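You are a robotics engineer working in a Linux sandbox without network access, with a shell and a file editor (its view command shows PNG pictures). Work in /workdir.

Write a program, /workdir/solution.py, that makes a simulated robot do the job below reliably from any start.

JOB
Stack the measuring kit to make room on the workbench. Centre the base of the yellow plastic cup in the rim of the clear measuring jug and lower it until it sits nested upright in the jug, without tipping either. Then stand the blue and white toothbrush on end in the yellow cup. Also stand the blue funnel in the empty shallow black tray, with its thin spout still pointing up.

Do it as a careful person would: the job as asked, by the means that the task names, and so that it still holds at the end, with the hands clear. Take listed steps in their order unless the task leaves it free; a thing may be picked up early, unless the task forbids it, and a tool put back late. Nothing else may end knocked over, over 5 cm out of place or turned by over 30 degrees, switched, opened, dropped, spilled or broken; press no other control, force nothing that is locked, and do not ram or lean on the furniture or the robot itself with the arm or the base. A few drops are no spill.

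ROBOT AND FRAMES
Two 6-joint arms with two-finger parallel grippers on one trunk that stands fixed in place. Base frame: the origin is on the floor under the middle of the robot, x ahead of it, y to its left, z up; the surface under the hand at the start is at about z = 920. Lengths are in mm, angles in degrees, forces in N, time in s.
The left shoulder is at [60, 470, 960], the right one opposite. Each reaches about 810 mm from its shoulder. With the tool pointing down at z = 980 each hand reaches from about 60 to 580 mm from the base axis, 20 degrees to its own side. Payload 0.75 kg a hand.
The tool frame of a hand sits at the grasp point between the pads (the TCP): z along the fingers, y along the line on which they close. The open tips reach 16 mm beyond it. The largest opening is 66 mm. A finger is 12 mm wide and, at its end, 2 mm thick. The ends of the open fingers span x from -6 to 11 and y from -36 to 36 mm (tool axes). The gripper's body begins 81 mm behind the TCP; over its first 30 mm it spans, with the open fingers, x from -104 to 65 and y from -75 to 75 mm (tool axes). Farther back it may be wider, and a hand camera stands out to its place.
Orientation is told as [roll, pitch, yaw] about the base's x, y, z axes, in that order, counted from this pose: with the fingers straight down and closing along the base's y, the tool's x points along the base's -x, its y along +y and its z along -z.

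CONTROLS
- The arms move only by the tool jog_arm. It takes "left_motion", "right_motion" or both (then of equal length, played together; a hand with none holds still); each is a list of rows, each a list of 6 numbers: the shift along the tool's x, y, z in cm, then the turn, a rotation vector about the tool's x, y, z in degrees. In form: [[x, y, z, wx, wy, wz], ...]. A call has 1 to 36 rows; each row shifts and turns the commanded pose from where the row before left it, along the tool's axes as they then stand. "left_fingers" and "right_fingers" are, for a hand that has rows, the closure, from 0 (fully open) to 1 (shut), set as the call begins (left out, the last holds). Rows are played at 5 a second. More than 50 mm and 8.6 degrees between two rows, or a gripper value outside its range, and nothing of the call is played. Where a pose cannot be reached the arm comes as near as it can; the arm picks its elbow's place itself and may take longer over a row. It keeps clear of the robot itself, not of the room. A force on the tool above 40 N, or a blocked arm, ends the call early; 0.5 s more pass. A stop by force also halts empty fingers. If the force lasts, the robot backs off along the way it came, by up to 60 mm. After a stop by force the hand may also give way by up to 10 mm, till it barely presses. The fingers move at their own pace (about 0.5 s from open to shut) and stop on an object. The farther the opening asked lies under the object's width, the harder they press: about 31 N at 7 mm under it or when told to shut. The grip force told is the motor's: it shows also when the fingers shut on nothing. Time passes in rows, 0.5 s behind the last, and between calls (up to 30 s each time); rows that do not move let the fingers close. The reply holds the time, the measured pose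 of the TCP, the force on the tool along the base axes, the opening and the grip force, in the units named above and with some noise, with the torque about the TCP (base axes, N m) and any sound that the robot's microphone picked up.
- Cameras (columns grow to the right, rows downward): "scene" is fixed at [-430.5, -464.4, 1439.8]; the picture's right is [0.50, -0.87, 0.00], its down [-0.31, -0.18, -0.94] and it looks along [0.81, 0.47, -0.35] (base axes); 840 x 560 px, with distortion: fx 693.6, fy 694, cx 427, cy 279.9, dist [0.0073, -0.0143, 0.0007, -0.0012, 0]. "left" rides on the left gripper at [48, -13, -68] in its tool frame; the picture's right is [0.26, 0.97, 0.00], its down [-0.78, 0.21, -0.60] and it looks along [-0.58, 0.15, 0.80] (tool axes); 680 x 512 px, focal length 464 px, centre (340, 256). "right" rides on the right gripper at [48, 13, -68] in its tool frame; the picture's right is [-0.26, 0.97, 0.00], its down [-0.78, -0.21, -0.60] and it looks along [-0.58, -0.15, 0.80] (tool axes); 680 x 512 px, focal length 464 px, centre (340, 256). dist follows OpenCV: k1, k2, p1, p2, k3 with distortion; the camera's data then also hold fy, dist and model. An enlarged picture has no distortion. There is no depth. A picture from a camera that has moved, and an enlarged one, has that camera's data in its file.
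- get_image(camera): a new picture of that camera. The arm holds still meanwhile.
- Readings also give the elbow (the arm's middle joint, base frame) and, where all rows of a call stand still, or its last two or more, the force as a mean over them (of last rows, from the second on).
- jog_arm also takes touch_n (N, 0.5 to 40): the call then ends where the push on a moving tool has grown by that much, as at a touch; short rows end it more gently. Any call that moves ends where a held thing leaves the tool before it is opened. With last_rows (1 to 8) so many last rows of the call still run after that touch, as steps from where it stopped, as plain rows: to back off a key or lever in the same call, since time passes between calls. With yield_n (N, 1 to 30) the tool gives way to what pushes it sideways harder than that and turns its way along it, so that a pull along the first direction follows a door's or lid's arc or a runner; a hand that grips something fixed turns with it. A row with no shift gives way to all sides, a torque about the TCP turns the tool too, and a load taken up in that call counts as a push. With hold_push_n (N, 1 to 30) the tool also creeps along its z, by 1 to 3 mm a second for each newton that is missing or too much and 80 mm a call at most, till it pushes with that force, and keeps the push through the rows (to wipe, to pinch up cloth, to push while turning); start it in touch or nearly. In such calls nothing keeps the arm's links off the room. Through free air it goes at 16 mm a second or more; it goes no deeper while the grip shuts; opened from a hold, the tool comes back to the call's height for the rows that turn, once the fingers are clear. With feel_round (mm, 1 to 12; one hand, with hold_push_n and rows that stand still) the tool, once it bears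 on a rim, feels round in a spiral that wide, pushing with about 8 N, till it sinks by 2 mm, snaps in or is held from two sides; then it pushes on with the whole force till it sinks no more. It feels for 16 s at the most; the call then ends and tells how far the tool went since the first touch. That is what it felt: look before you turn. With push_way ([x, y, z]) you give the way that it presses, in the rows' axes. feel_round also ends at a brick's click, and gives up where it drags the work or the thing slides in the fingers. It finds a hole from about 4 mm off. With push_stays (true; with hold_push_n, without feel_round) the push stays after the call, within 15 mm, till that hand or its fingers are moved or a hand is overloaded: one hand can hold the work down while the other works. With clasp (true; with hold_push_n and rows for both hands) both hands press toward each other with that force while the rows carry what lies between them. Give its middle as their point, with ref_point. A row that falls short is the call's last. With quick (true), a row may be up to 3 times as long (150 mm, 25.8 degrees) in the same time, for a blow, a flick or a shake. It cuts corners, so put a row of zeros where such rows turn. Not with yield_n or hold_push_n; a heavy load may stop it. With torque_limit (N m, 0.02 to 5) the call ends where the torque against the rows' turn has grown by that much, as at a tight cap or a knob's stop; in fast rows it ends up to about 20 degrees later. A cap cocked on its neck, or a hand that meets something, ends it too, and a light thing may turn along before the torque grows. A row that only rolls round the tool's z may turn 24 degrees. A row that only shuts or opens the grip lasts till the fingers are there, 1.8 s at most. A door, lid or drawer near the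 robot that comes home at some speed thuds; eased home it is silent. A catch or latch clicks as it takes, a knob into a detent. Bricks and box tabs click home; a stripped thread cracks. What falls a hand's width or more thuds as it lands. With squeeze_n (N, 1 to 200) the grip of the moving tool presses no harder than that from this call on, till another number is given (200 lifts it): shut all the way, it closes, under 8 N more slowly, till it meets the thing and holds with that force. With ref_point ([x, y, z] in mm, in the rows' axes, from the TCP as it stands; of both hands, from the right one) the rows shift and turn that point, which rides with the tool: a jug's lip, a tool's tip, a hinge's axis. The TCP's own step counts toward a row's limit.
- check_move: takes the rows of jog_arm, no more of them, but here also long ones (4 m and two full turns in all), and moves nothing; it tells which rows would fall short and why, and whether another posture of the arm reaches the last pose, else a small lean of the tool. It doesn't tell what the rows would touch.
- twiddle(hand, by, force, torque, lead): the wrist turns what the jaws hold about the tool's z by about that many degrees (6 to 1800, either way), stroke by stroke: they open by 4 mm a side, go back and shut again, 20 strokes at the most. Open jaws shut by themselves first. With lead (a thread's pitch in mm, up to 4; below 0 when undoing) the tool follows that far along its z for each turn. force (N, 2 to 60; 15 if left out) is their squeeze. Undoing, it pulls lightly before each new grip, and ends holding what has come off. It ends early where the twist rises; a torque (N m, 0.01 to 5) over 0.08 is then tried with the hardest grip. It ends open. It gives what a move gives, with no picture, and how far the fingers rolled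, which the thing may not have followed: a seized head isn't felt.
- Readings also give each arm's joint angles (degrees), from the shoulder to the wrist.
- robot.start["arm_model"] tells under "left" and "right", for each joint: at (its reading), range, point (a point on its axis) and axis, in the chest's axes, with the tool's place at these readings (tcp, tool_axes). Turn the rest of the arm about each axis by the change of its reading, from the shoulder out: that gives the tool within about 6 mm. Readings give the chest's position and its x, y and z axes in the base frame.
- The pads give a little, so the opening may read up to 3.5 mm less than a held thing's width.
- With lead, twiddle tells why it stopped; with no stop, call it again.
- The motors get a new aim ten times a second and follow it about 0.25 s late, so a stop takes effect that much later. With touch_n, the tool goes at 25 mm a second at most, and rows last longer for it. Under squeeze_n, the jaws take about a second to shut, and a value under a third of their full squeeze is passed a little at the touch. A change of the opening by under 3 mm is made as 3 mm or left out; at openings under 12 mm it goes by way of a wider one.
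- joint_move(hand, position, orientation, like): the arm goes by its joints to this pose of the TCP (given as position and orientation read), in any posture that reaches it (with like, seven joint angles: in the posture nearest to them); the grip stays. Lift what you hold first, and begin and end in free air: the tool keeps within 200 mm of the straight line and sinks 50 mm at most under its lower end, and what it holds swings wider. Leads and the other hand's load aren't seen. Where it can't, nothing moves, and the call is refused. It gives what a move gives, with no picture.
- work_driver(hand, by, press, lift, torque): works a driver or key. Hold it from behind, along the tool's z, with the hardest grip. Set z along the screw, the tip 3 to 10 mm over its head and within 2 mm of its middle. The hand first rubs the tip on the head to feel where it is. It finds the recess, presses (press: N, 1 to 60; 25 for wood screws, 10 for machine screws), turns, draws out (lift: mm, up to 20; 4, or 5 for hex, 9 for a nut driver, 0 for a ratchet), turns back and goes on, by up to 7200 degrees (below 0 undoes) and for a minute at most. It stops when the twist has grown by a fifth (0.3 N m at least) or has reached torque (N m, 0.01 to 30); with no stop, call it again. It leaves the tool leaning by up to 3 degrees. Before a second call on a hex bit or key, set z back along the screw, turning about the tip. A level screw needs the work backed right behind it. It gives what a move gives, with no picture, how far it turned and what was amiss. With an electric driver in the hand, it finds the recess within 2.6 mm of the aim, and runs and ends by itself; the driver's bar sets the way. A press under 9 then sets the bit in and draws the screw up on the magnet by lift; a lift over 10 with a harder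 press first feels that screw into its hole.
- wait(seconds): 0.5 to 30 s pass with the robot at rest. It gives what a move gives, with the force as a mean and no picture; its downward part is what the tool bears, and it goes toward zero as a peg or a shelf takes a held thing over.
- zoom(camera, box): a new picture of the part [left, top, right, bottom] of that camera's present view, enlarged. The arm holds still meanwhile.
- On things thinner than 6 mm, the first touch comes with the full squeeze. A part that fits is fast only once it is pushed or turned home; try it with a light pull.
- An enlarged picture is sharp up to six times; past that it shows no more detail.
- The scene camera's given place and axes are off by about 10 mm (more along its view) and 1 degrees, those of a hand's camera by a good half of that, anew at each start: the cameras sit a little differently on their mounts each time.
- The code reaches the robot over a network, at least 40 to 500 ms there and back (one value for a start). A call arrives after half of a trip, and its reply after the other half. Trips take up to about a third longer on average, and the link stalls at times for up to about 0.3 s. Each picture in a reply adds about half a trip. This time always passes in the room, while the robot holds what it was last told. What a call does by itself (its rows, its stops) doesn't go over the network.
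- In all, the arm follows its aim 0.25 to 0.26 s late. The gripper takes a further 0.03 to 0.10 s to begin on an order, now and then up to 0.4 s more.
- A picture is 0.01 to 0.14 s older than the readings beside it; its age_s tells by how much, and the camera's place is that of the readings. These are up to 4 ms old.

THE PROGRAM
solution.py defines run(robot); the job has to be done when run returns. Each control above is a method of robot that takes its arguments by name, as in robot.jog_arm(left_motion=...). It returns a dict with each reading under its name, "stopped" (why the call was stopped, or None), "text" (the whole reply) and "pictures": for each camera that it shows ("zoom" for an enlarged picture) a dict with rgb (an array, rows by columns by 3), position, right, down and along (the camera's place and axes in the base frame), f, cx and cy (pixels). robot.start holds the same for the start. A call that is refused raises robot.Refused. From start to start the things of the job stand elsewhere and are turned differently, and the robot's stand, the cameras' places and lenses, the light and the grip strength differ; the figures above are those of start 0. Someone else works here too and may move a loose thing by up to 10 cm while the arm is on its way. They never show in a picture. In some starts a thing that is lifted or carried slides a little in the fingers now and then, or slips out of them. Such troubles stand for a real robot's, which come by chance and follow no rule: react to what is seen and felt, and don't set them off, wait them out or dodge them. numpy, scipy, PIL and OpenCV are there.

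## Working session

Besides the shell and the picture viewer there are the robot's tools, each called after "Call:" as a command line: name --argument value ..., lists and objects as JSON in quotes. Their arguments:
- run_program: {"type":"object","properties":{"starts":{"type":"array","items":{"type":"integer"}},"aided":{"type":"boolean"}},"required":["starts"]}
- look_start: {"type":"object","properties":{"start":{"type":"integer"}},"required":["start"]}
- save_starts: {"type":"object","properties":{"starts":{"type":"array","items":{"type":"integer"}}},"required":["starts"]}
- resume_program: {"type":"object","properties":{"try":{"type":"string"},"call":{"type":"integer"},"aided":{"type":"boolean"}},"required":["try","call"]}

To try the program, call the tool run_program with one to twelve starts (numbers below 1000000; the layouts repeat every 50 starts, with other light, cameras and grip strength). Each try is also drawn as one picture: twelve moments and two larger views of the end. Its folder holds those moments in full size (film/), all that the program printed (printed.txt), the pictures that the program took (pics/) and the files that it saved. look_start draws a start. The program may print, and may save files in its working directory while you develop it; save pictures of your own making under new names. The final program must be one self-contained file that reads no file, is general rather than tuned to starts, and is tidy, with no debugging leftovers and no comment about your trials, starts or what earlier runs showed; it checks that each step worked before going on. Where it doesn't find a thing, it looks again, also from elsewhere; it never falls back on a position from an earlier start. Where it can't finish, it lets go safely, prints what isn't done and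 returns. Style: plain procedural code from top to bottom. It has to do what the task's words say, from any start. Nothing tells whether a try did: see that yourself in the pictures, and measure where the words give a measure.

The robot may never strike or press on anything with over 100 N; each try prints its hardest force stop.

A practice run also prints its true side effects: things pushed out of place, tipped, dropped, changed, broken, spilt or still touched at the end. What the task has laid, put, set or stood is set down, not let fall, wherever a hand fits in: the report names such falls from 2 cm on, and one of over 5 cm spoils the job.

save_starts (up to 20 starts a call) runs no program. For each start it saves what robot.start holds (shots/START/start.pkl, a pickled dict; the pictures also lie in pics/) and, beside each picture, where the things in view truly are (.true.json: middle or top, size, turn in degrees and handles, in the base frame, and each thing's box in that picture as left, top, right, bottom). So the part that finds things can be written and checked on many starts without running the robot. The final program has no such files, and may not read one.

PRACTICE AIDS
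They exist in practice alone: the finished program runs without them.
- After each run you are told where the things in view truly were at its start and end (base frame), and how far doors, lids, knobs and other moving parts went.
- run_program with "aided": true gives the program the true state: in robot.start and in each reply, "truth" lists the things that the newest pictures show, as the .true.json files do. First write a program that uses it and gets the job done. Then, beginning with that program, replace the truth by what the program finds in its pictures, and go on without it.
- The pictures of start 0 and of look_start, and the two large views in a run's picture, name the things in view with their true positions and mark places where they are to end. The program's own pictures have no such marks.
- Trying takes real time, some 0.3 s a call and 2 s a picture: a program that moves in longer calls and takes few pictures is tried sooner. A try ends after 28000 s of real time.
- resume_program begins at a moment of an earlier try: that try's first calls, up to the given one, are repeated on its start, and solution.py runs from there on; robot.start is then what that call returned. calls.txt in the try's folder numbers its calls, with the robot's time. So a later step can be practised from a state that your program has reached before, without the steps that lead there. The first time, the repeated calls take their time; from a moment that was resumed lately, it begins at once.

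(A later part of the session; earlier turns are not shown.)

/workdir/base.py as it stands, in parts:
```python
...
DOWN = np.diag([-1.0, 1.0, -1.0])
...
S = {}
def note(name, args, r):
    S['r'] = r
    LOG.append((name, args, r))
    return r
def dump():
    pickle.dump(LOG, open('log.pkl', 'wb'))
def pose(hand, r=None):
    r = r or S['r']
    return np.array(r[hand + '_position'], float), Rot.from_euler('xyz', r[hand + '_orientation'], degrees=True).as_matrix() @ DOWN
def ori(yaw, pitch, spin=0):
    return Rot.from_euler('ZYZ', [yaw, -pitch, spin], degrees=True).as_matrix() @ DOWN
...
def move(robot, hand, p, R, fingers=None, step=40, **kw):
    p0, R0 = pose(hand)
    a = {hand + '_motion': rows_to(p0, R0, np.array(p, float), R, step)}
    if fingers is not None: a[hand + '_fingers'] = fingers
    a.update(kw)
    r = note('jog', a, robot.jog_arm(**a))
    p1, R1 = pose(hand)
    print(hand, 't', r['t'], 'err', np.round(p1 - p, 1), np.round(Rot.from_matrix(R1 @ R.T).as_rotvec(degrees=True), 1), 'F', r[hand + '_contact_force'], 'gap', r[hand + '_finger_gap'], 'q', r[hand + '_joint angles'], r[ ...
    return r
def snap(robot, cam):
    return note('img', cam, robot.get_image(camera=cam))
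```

Call:
run_program --starts '[0]' --aided true

```text
start 0: the program crashed; ended at 1 s after 2 calls; force stops 0; side effects: none; picture: runs/002_start0/film.png
truly, at the start (base frame, mm): plastic cup middle [450.0, -270.0, 970.0], turned -90.0 degrees; jug top [411.0, -86.0, 924.0], turned 126.0 degrees; cleaning toothbrush middle [332.0, -357.0, 928.0], turned 171.0 degrees; beaker top [450.0, -270.0, 924.0], turned -90.0 degrees; funnel middle [376.0, 361.0, 982.0], turned 55.0 degrees; draining tray top [404.0, 136.0, 922.0], turned 88.0 degrees; hex key middle [350.0, -490.0, 922.0], turned -10.0 degrees; usb stick middle [490.0, -510.0, 924.0], turned -30.0 degrees; wet cube middle [570.0, -480.0, 939.0], turned -70.0 degrees; wet pawn middle [570.0, -400.0, 949.0], turned -90.0 degrees; smudged paper towel middle [374.0, -736.0, 922.0], its own corners [[278.0, -563.0, 923.0], [208.0, -832.0, 896.0], [470.0, -909.0, 923.0], [547.0, -640.0, 923.0]], 100% lying open; drip tray middle [630.0, -440.0, 929.0], turned -90.0 degrees; washer start key middle [619.0, -275.0, 966.0], slid to -0.0 (shut 0.0, open 2.0); silicone mat middle [418.0, -797.0, 921.0], its own corners [[270.0, -557.0, 921.0], [254.0, -1026.0, 921.0], [566.0, -1037.0, 921.0], [582.0, -568.0, 921.0]], 100% lying open; draining tray middle [404.0, 136.0, 929.0], turned 88.0 degrees; curing box door middle [624.0, 203.0, 1113.0], turned to 0.0 degrees (shut 0.0, open 110.0)
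truly, at the end (base frame, mm): plastic cup middle [450.0, -270.0, 970.0], turned -90.0 degrees; jug top [411.0, -86.0, 924.0], turned 126.0 degrees; cleaning toothbrush middle [332.0, -357.0, 928.0], turned 171.0 degrees; beaker top [450.0, -270.0, 924.0], turned -90.0 degrees; funnel middle [376.0, 361.0, 982.0], turned 55.0 degrees; draining tray top [404.0, 136.0, 922.0], turned 88.0 degrees; hex key middle [350.0, -490.0, 922.0], turned -10.0 degrees; usb stick middle [490.0, -510.0, 924.0], turned -30.0 degrees; wet pawn middle [570.0, -400.0, 949.0], turned -90.0 degrees; wet cube middle [570.0, -480.0, 939.0], turned -70.0 degrees; draining tray middle [404.0, 136.0, 929.0], turned 88.0 degrees; curing box door middle [624.0, 203.0, 1113.0], turned to 0.0 degrees (shut 0.0, open 110.0); measuring jug middle [402.0, -74.0, 992.0], turned 126.0 degrees; washer start key middle [619.0, -275.0, 966.0], slid to -0.0 (shut 0.0, open 2.0); tongs middle [560.0, 179.0, 935.0], turned -90.0 degrees
truly, parts that move: washer start key slides from 0 (shut) to 2 (open) mm: -0 at the start, -0 to -0 on the way, -0 at the end; curing box door turns from 0 (shut) to 110 (open) degrees: 0 at the start, 0 to 0 on the way, 0 at the end
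right t 1.2 err [  0.4 -24.1 -39.8] [-0.2 -0.1 -6.9] F [-8.2, -2.2, -15.3] gap 66.1 q [11.0, -11.2, 0.0, 65.7, -0.3, 125.5, -2.3] None []
t: 1.2
left_position: [300.1, 469.4, 1158.3]
left_orientation: [-0.1, 0.4, 0.2]
left_contact_force: [0.6, -0.5, 0.9]
left_wrist_torque: [0.08, 0.05, 0.04]
left_finger_gap: 66.1
left_grip_force: 0.1
left_joint angles: [0.0, -19.3, 0.0, 90.8, 0.1, 108.9, 0.2]
left_elbow: [17.1, 469.9, 1263.0]
right_position: [300.4, -424.1, 1240.2]
right_orientation: [-0.2, 0.0, 13.1]
right_contact_force: [-8.2, -2.2, -15.3]
right_wrist_torque: [-0.05, -0.27, -0.09]
right_finger_gap: 66.1
right_grip_force: 0.1
right_joint angles: [11.0, -11.2, 0.0, 65.7, -0.3, 125.5, -2.3]
right_elbow: [60.0, -470.1, 1266.1]
right hand out of reach, approached as far as the arm can: row 3 (row 3: joint 5 at its end (1 is at the shoulder); short by 12.0 mm and 1.0 degrees)
right joints allow a turn about the tool's z of: [170.0, -170.0]
chest position: [-0.0, -0.1, 959.9]
chest axes: [[1.0, 0.0, 0.0], [0.0, 1.0, 0.0], [0.0, 0.0, 1.0]]
['stopped', 'text', 't', 'left_position', 'left_orientation', 'left_contact_force', 'left_wrist_torque', 'left_finger_gap', 'left_grip_force', 'left_joint angles', 'left_elbow', 'right_position', 'right_orientation', 'right_contact_force', 'right_wrist_torque', 'right_finger_gap', 'right_grip_force', 'right_joint angles', 'right_elbow', 'right hand out of reach, approached as far as the arm can', "right joints allow a turn about the tool's z of", 'chest position', 'chest axes', 'truth', 'pictures']
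Traceback (most recent call last):
  File "solution.py", line 42, in run
    move(robot, 'right', [300, -330, 1280], ori(30, 0)); snap(robot, 'right')
    ~~~~^^^^^^^^^^^^^^^^^^^^^^^^^^^^^^^^^^^^^^^^^^^^^^^
  File "solution.py", line 27, in move
    p0, R0 = pose(hand)
             ~~~~^^^^^^
  File "solution.py", line 15, in pose
    return np.array(r[hand + '_position'], float), Rot.from_euler('xyz', r[hand + '_orientation'], degrees=True).as_matrix() @ DOWN
                    ~^^^^^^^^^^^^^^^^^^^^
KeyError: 'right_position'
```

```bash
cd /workdir; python3 - <<'E'
import re
s=open('base.py').read()
s=s.replace("    S['r'] = r\n","    if 'right_position' in r: S['r'] = r\n")
s+='''
def fk(hand, q):
    sg = 1 if hand == 'right' else -1
    q = np.radians(q)
    E = lambda a, v: Rot.from_euler(a, v).as_matrix()
    R = E('z', sg * q[0]) @ E('y', q[1])
    p = np.array([60, -470 * sg, 960.]) + R @ [60, 0, 300]
    R = R @ E('y', q[3])
    p = p + R @ [0, 0, 300]
    R = R @ E('z', sg * q[4]) @ E('y', q[5]) @ E('z', sg * q[6])
    return p + R @ [0, 0, 200], R
def ik(hand, p, R):
    sg = 1 if hand == 'right' else -1
    w = np.array(p) - R[:, 2] * 200 - [60, -470 * sg, 960]
    a = np.arctan2(w[1], w[0]); r = np.hypot(w[0], w[1]); d = np.linalg.norm(w)
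    U, off = np.hypot(60, 300), np.arctan2(60, 300)
    if d > U + 300: return None
    e = np.arccos((d * d - U * U - 300 ** 2) / (2 * U * 300))
    s = np.arctan2(r, w[2]) - np.arctan2(300 * np.sin(e), U + 300 * np.cos(e)) - off
    M = Rot.from_euler('ZY', [a, s + e + off]).as_matrix().T @ R
    f = Rot.from_matrix(M).as_euler('ZYZ')
    return np.degrees([sg * a, s, 0, e + off, sg * f[0], f[1], sg * f[2]])
'''
open('base.py','w').write(s)
E
python3 - <<'E'
from base import *
s=pickle.load(open('shots/0/start.pkl','rb'))
for h in ('left','right'):
    p,R=pose(h,s); print(fk(h,s[h+'_joint angles']),p,R, ik(h,p,R))
print(fk('right',[11.0, -11.2, 0.0, 65.7, -0.3, 125.5, -2.3]))
for p,R in [([300,-400,1230],ori(20,0)),([330,-330,1280],ori(30,20)),([360,-220,1280],ori(45,25)),([380,-150,1200],ori(45,20)),([400,-90,1170],ori(48,25))]:
    print(np.round(ik('right',p,R),1))
E
ls runs/002_start0 runs/002_start0/*/ | head -40; cat runs/002_start0/calls.txt
```

```text
(array([ 300.57458378,  470.        , 1158.16741982]), array([[-9.99969539e-01, -3.49056635e-03, -6.98126030e-03],
       [-3.49065142e-03,  9.99993908e-01,  0.00000000e+00],
       [ 6.98121777e-03,  2.43691461e-05, -9.99975631e-01]])) [ 300.1  469.7 1158.4] [[-9.99969539e-01 -3.49065142e-03 -6.98121777e-03]
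 [-3.49056635e-03  9.99993908e-01 -2.43691461e-05]
 [ 6.98126030e-03  0.00000000e+00 -9.99975631e-01]] [ 7.00196216e-02 -1.93715991e+01  0.00000000e+00  9.08139991e+01
  1.99318193e-03  1.08957595e+02  2.70660563e-01]
(array([ 300.75401209, -470.66009515, 1158.24501473]), array([[-0.99995339, -0.00412818, -0.00872836],
       [-0.0040995 ,  0.99998615, -0.00330048],
       [ 0.00874187, -0.00326454, -0.99995646]])) [ 300.4 -470.5 1158.2] [[-0.99995583 -0.00350588 -0.00872038]
 [-0.00349052  0.99999233 -0.00177578]
 [ 0.00872654 -0.00174526 -0.9999604 ]] [-3.42728212e-02 -1.92669132e+01  0.00000000e+00  9.07659009e+01
 -1.07923742e-01  1.09000568e+02 -2.69401855e-01]
(array([ 300.48499526, -424.12294481, 1240.15331145]), array([[-9.73873919e-01, -2.27087953e-01,  8.06996173e-04],
       [-2.27089327e-01,  9.73864938e-01, -4.18559851e-03],
       [ 1.64593719e-04, -4.25950545e-03, -9.99990915e-01]]))
[ 16.3 -11.5   0.   68.4  -0.  123.2  -3.7]
[ 26.7  -8.6   0.   56.2   1.2 112.4  -2.7]
[ 38.4   6.1   0.   39.7   3.  109.4  -5. ]
[45.  12.4  0.  48.1 -0.  99.5 -0. ]
[48.2 18.8  0.  46.3 -0.1 89.9  0.2]
runs/002_start0:
calls.txt
film
film.png
pics
printed.txt
solution.py

runs/002_start0/film/:
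00_0s.png
01_0s.png
02_0s.png
03_0s.png
04_0s.png
05_0s.png
06_1s.png
07_1s.png
08_1s.png
09_1s.png
10_1s.png
11_1s.png

runs/002_start0/pics/:
000_left.json
000_left.png
000_right.json
000_right.png
000_scene.json
000_scene.png
002_right.json
002_right.png
1 1.2 s jog_arm
2 1.4 s get_image
```

```bash
cd /workdir; cat base.py > solution.py; cat >> solution.py <<'E'
def run(robot):
    note('start', None, robot.start)
    r = move(robot, 'right', [300, -400, 1230], ori(20, 0))
    r = snap(robot, 'right'); print(r['text'], list(r))
    move(robot, 'right', [300, -330, 1230], ori(30, 0)); snap(robot, 'right')
    move(robot, 'right', [330, -330, 1280], ori(30, 20)); snap(robot, 'right')
    move(robot, 'right', [330, -220, 1230], ori(45, 10)); snap(robot, 'right')
    move(robot, 'right', [330, -220, 1230], ori(45, 10), fingers=1); snap(robot, 'right')
    move(robot, 'right', [380, -150, 1200], ori(45, 20), fingers=0); snap(robot, 'right')
    move(robot, 'right', [340, -130, 1150], ori(48, 15), fingers=0); snap(robot, 'right')
    move(robot, 'right', [400, -90, 1170], ori(48, 25), fingers=0); snap(robot, 'right')
    move(robot, 'left', [300, 400, 1230], ori(-20, 0)); snap(robot, 'left')
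    move(robot, 'left', [330, 250, 1230], ori(-40, 5)); snap(robot, 'left')
    move(robot, 'left', [350, 130, 1200], ori(-50, 20)); snap(robot, 'left')
    snap(robot, 'scene')
    dump()
E
```

```text
(no output)
```

Call:
run_program --starts '[0]' --aided true

```text
start 0: the program ran to its end; ended at 16 s after 23 calls; force stops 0; side effects: none; picture: runs/003_start0/film.png
truly, at the start (base frame, mm): plastic cup middle [450.0, -270.0, 970.0], turned -90.0 degrees; jug top [411.0, -86.0, 924.0], turned 126.0 degrees; cleaning toothbrush middle [332.0, -357.0, 928.0], turned 171.0 degrees; beaker top [450.0, -270.0, 924.0], turned -90.0 degrees; funnel middle [376.0, 361.0, 982.0], turned 55.0 degrees; draining tray top [404.0, 136.0, 922.0], turned 88.0 degrees; hex key middle [350.0, -490.0, 922.0], turned -10.0 degrees; usb stick middle [490.0, -510.0, 924.0], turned -30.0 degrees; wet cube middle [570.0, -480.0, 939.0], turned -70.0 degrees; wet pawn middle [570.0, -400.0, 949.0], turned -90.0 degrees; smudged paper towel middle [374.0, -736.0, 922.0], its own corners [[278.0, -563.0, 923.0], [208.0, -832.0, 896.0], [470.0, -909.0, 923.0], [547.0, -640.0, 923.0]], 100% lying open; drip tray middle [630.0, -440.0, 929.0], turned -90.0 degrees; washer start key middle [619.0, -275.0, 966.0], slid to -0.0 (shut 0.0, open 2.0); silicone mat middle [418.0, -797.0, 921.0], its own corners [[270.0, -557.0, 921.0], [254.0, -1026.0, 921.0], [566.0, -1037.0, 921.0], [582.0, -568.0, 921.0]], 100% lying open; draining tray middle [404.0, 136.0, 929.0], turned 88.0 degrees; curing box door middle [624.0, 203.0, 1113.0], turned to 0.0 degrees (shut 0.0, open 110.0)
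truly, at the end (base frame, mm): plastic cup middle [450.0, -270.0, 970.0], turned -90.0 degrees; jug top [411.0, -86.0, 924.0], turned 126.0 degrees; cleaning toothbrush middle [332.0, -357.0, 928.0], turned 171.0 degrees; beaker top [450.0, -270.0, 924.0], turned -90.0 degrees; funnel middle [376.0, 361.0, 982.0], turned 55.0 degrees; draining tray top [404.0, 136.0, 922.0], turned 88.0 degrees; measuring jug middle [402.0, -74.0, 992.0], turned 126.0 degrees; draining tray middle [404.0, 136.0, 929.0], turned 88.0 degrees; curing box door middle [624.0, 203.0, 1113.0], turned to 0.0 degrees (shut 0.0, open 110.0); washed rook middle [560.0, 10.0, 949.0], turned -90.0 degrees; washer timer dial middle [608.0, -205.0, 966.0], turned to 0.0 degrees (shut 0.0, open 180.0); tongs middle [560.0, 179.0, 935.0], turned -90.0 degrees; curing box timer dial middle [608.0, 195.0, 966.0], turned to 0.0 degrees (shut 0.0, open 180.0); curing box start key middle [619.0, 125.0, 966.0], slid to -0.0 (shut 0.0, open 2.0); washer start key middle [619.0, -275.0, 966.0], slid to -0.0 (shut 0.0, open 2.0); washed pawn middle [635.0, 10.0, 945.0], turned -90.0 degrees
truly, parts that move: washer start key slides from 0 (shut) to 2 (open) mm: -0 at the start, -0 to -0 on the way, -0 at the end; curing box door turns from 0 (shut) to 110 (open) degrees: 0 at the start, 0 to 0 on the way, 0 at the end; washer timer dial turns from 0 (shut) to 180 (open) degrees: 0 at the start, 0 to 0 on the way, 0 at the end; curing box start key slides from 0 (shut) to 2 (open) mm: -0 at the start, -0 to -0 on the way, -0 at the end; curing box timer dial turns from 0 (shut) to 180 (open) degrees: 0 at the start, 0 to 0 on the way, 0 at the end
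right t 1.2 err [ 0.  -1.7  0.5] [-0.2 -0.2 -0.8] F [-7.9, -2.5, -14.2] gap 66.1 q [16.1, -11.5, 0.0, 68.3, -0.3, 123.2, -3.4] None []
taken ['stopped', 'text', 'taken', 'truth', 'pictures']
right t 2.5 err [ 0.1  0.8 -0.4] [-0.3 -0.1  0.6] F [-9.1, -6.3, -15.2] gap 66.1 q [30.6, -5.9, 0.0, 62.6, -0.3, 123.5, -0.3] None []
right t 3.9 err [ 4.1  5.9 -9.3] [-0.9  1.8  0.1] F [-1.0, 1.7, -8.1] gap 66.1 q [27.5, -7.2, 0.0, 56.6, 1.0, 112.7, -2.2] None []
right t 5.4 err [-3.1 -4.8  8.8] [ 1.  -1.7 -0.4] F [-10.9, -9.7, -18.7] gap 66.1 q [42.6, 4.1, 0.0, 49.1, -0.1, 114.9, -2.1] None []
right t 6.5 err [-0.2 -0.6  1.9] [-0.1 -0.4  0. ] F [-7.3, -6.8, -10.5] gap 0.0 q [42.8, 5.7, 0.0, 48.5, 0.0, 115.7, -2.4] None []
right t 8.0 err [-2.6 -0.9 -0.6] [-0.4  0.6  0.3] F [-9.0, -10.1, -10.6] gap 65.8 q [45.1, 12.6, 0.0, 47.9, 0.2, 100.4, -0.2] None []
right t 9.2 err [  4.5   8.6 -12.8] [-0.9  0.7  0.2] F [13.0, 15.6, 11.4] gap 65.8 q [51.1, 10.9, 0.0, 62.0, -0.8, 93.2, 2.8] None []
right t 10.6 err [-7.6 -5.  10.2] [ 0.7 -0.6 -0.2] F [-14.2, -14.7, -14.9] gap 65.8 q [48.6, 16.7, 0.0, 47.7, -0.3, 89.8, 0.6] None []
left t 12.1 err [-3.   3.6 -0.7] [ 0.3 -0.3  0.5] F [-9.1, 3.0, -13.8] gap 66.1 q [16.0, -12.4, 0.0, 69.4, -0.5, 122.8, -3.7] None []
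left t 13.7 err [ 1.  -6.4  1.9] [ 0.3  0.2 -0.2] F [-12.8, 10.1, -18.7] gap 66.1 q [39.9, 7.4, 0.0, 45.4, -0.1, 122.6, -0.4] None []
left t 15.2 err [-1.2  2.   3.7] [-0.2 -0.4  0.1] F [1.7, -0.9, 7.9] gap 66.1 q [49.5, 10.6, 0.0, 50.1, 0.0, 99.0, -0.5] None []
```

```bash
cd /workdir; cat > mont.py <<'E'
import sys,glob
from PIL import Image, ImageDraw
def mont(files,out,cols=3,scale=1.0):
    ims=[f if not isinstance(f,str) else Image.open(f).convert('RGB') for f in files]
    ims=[i if isinstance(i,Image.Image) else Image.fromarray(i) for i in ims]
    w=int(max(i.width for i in ims)*scale); h=int(max(i.height for i in ims)*scale)
    M=Image.new('RGB',(w*cols,h*((len(ims)+cols-1)//cols)))
    for k,i in enumerate(ims):
        i=i.resize((int(i.width*scale),int(i.height*scale)),Image.LANCZOS)
        if isinstance(files[k],str): ImageDraw.Draw(i).text((3,3),'/'.join(files[k].split('/')[-3::2]),fill=(0,255,0))
        M.paste(i,((k%cols)*w,(k//cols)*h))
    M.save(out,quality=90)
if __name__=='__main__':
    mont(sys.argv[4:],sys.argv[1],int(sys.argv[2]),float(sys.argv[3]))
E
ls runs/003_start0 runs/003_start0/pics/*.png; python3 mont.py v/a.jpg 3 0.8 $(ls runs/003_start0/pics/*.png | tail -n +4 | head -11)
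```

```text
runs/003_start0/pics/000_left.png
runs/003_start0/pics/000_right.png
runs/003_start0/pics/000_scene.png
runs/003_start0/pics/002_right.png
runs/003_start0/pics/004_right.png
runs/003_start0/pics/006_right.png
runs/003_start0/pics/009_right.png
runs/003_start0/pics/011_right.png
runs/003_start0/pics/013_right.png
runs/003_start0/pics/015_right.png
runs/003_start0/pics/018_right.png
runs/003_start0/pics/020_left.png
runs/003_start0/pics/022_left.png
runs/003_start0/pics/024_left.png
runs/003_start0/pics/025_scene.png

runs/003_start0:
calls.txt
film
film.png
log.pkl
pics
printed.txt
solution.py
```

View /workdir/v/a.jpg

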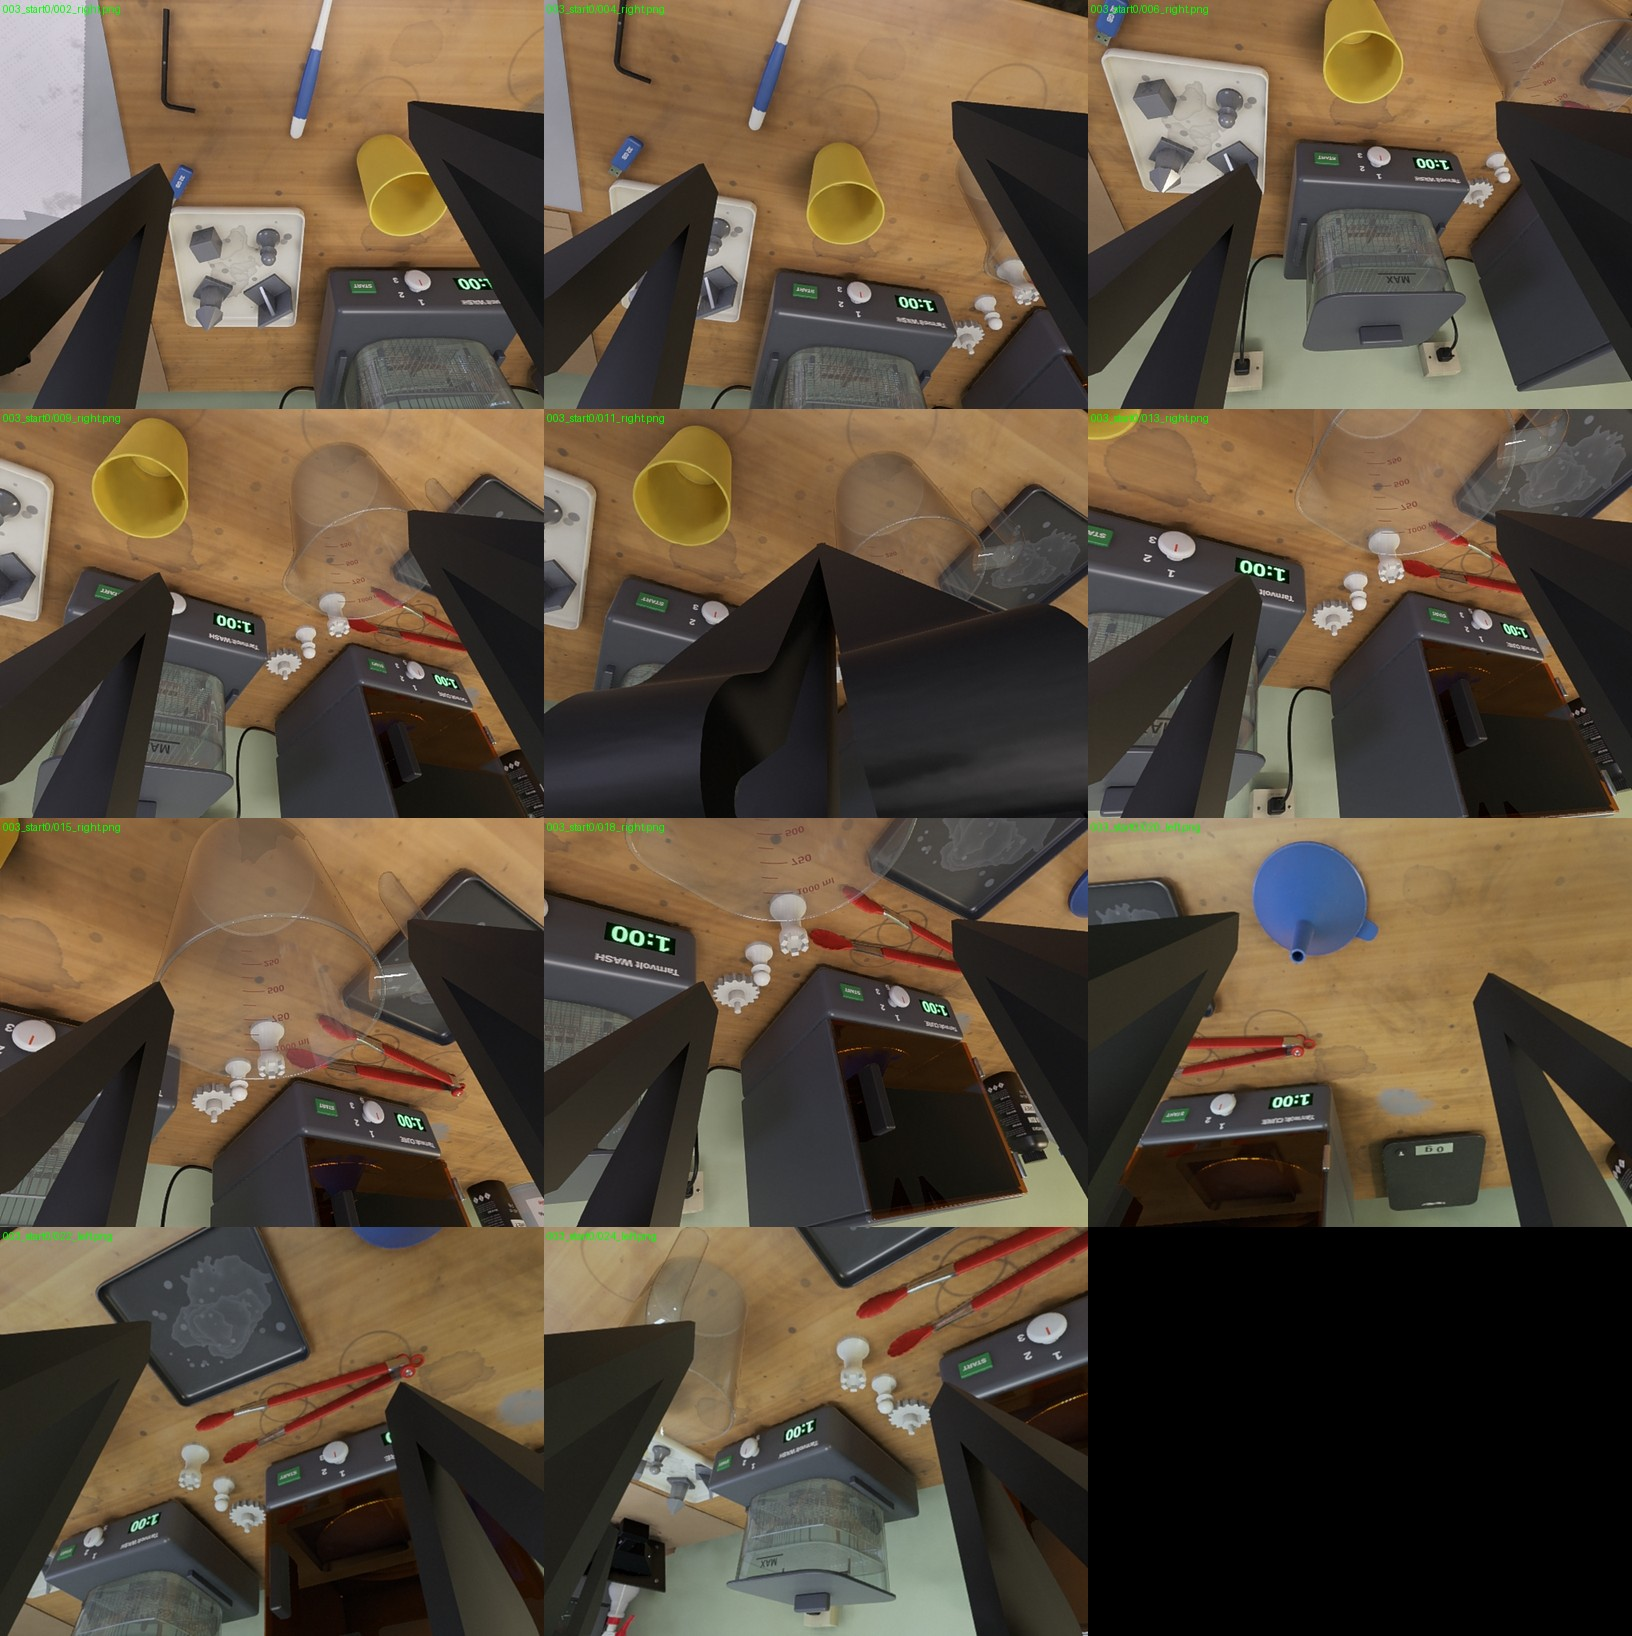

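```bash
cd /workdir; cat > viz.py <<'E'
import numpy as np, cv2
def proj(c,P):
    P=np.atleast_2d(P)-c['position']
    z=P@c['along']
    return np.c_[c['cx']+c['f']*(P@c['right'])/z, c['cy']+c.get('fy',c['f'])*(P@c['down'])/z]
def circ(x,y,z,r,n=90):
    a=np.linspace(0,2*np.pi,n); return np.c_[x+r*np.cos(a),y+r*np.sin(a),np.full(n,z)]
def draw(im,uv,col=(0,255,0),s=1,dots=False):
    uv=np.clip(np.asarray(uv)*s,-1e4,1e4)
    if dots:
        for p in uv: cv2.circle(im,(int(round(p[0]*16)),int(round(p[1]*16))),16,col,-1,cv2.LINE_AA,4)
    else: cv2.polylines(im,[np.round(uv*16).astype(np.int32)],False,col,1,cv2.LINE_AA,4)
E
python3 - <<'E'
from base import *
from viz import *
from mont import mont
L=pickle.load(open('runs/003_start0/log.pkl','rb'))
ims=[]
for k,(n,a,r) in enumerate(L):
    if n=='img' and k in (4,8,14,18):
        c=r['pictures'][a]; im=c['rgb'].copy()
        draw(im,proj(c,circ(450,-270,1020,36)));draw(im,proj(c,circ(450,-270,920,28)))
        draw(im,proj(c,circ(411,-86,1065,58)));draw(im,proj(c,circ(411,-86,920,50)))
        draw(im,proj(c,circ(370,353,920,57)))
        d=np.array([np.cos(np.radians(171)),np.sin(np.radians(171)),0])
        draw(im,proj(c,np.array([332,-357,926])+np.outer([-95,95],d)))
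        ims.append(im)
        if k==8: print([ (t['name'],t.get('box')) for t in r['truth']] if isinstance(r['truth'],list) else r['truth'])
mont(ims,'v/a.jpg',2,1)
E
```

```text
[('plastic cup', None), ('jug', None), ('cleaning toothbrush', None), ('beaker', None), ('funnel', None), ('draining tray', None), ('measuring jug', None), ('washer timer dial', None), ('washer start key', None), ('wet pawn', None), ('draining tray', None), ('curing box door', None), ('wash tub lid', None), ('washed rook', None), ('tongs', None)]
```

View /workdir/v/a.jpg

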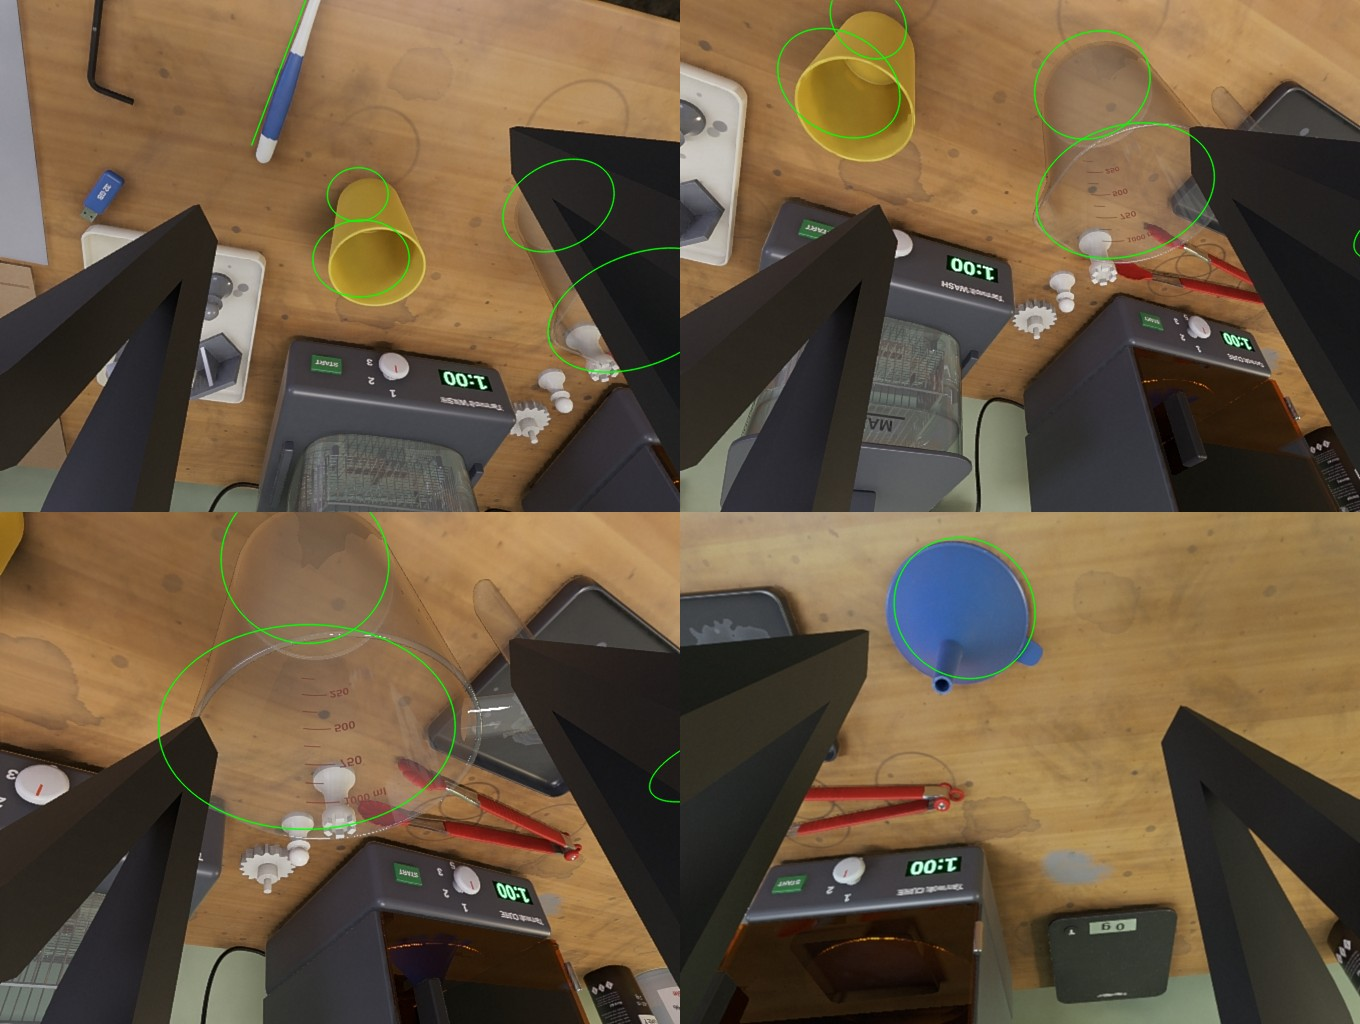

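```bash
cd /workdir; python3 - <<'E'
s=open('base.py').read()
s=s.replace("""    p0, R0 = pose(hand)
    a = {""","""    p0, R0 = S.get(hand) or pose(hand)
    S[hand] = (np.array(p, float), R)
    a = {""")
s=s.replace("print(hand, 't', r['t']","if S.get('v', 1): print(hand, 't', r['t']")
open('base.py','w').write(s)
E
cat > poses.py <<'E'
def at(hand, az, rad, z, pitch, spin=0, roll=0):
    sg = 1 if hand == 'right' else -1
    p = np.array([60 + rad * np.cos(np.radians(az)), sg * (-470 + rad * np.sin(np.radians(az))), z])
    return p, Rot.from_euler('ZYXZ'[:3], [sg * az, -pitch, sg * roll], degrees=True).as_matrix() @ Rot.from_euler('z', sg * spin, degrees=True).as_matrix() @ DOWN
SEQ = [(10,240,1220,0,0),(30,240,1220,0,0),(50,300,1220,0,0),(50,380,1180,0,0),(35,380,1160,0,0),(20,330,1140,-15,0),(20,300,1100,0,0),(25,280,1140,10,0,15),(40,330,1160,10,0,-15),(48,420,1150,15,0),
       (40,380,1200,5,45),(35,400,1200,10,90),(35,430,1220,20,130),(35,430,1250,30,165),(48,500,1220,35,165),(48,500,1160,25,165),(25,420,1160,20,165),(15,350,1140,20,165),(25,400,1200,10,90),(30,330,1200,0,0),(30,380,1200,5,-60),(30,240,1220,0,0)]
E
cat base.py poses.py > solution.py; cat >> solution.py <<'E'
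def run(robot):
    note('start', None, robot.start)
    S['v'] = 0
    for hand in ('right', 'left'):
        for s in SEQ:
            p, R = at(hand, *s)
            r = move(robot, hand, p, R)
            if hand == 'right': print(s, np.round(pose(hand)[0] - p, 1), r['stopped'], 'reach' in r['text'])
            snap(robot, hand)
    dump()
E
python3 - <<'E'
exec(open('solution.py').read())
for s in SEQ:
    p,R=at('right',*s); print(s,p.round(),np.round(ik('right',p,R)))
E
```

```text
(10, 240, 1220, 0, 0) [ 296. -428. 1220.] [ 10. -15.   0.  74.  -0. 121.  -0.]
(30, 240, 1220, 0, 0) [ 268. -350. 1220.] [ 30. -15.   0.  74.   0. 121.   0.]
(50, 300, 1220, 0, 0) [ 253. -240. 1220.] [ 50.  -3.   0.  61.   0. 122.  -0.]
(50, 380, 1180, 0, 0) [ 304. -179. 1180.] [ 50.  10.   0.  53.   0. 117.  -0.]
(35, 380, 1160, 0, 0) [ 371. -252. 1160.] [ 35.   8.   0.  60.  -0. 112.   0.]
(20, 330, 1140, -15, 0) [ 370. -357. 1140.] [ 20.   6.   0.  68.   0. 121.  -0.]
(20, 300, 1100, 0, 0) [ 342. -367. 1100.] [ 20. -11.   0.  94.   0.  97.   0.]
(25, 280, 1140, 10, 0, 15) [ 314. -352. 1140.] [ 13. -19.   0.  96.  17.  96. -10.]
(40, 330, 1160, 10, 0, -15) [ 313. -258. 1160.] [ 50.  -9.   0.  82. -17.  99.   8.]
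(48, 420, 1150, 15, 0) [ 341. -158. 1150.] [48.  4.  0. 69. -0. 92. -0.]
(40, 380, 1200, 5, 45) [ 351. -226. 1200.] [ 40.   8.   0.  51.   0. 115. -45.]
(35, 400, 1200, 10, 90) [ 388. -241. 1200.] [ 35.   9.   0.  51.   0. 110. -90.]
(35, 430, 1220, 20, 130) [ 412. -223. 1220.] [  35.   10.    0.   48.    0.  103. -130.]
(35, 430, 1250, 30, 165) [ 412. -223. 1250.] [  35.    4.    0.   52.    0.   94. -165.]
(48, 500, 1220, 35, 165) [ 395.  -98. 1220.] [  48.   12.    0.   49.    0.   83. -165.]
(48, 500, 1160, 25, 165) [ 395.  -98. 1160.] [  48.   15.    0.   54.   -0.   86. -165.]
(25, 420, 1160, 20, 165) [ 441. -293. 1160.] [  25.    1.    0.   72.    0.   87. -165.]
(15, 350, 1140, 20, 165) [ 398. -379. 1140.] [  15.  -14.    0.   92.    0.   82. -165.]
(25, 400, 1200, 10, 90) [ 423. -301. 1200.] [ 25.   9.   0.  51.   0. 110. -90.]
(30, 330, 1200, 0, 0) [ 346. -305. 1200.] [ 30.   1.   0.  61.  -0. 118.   0.]
(30, 380, 1200, 5, -60) [ 389. -280. 1200.] [ 30.   8.   0.  51.   0. 115.  60.]
(30, 240, 1220, 0, 0) [ 268. -350. 1220.] [ 30. -15.   0.  74.   0. 121.   0.]
```

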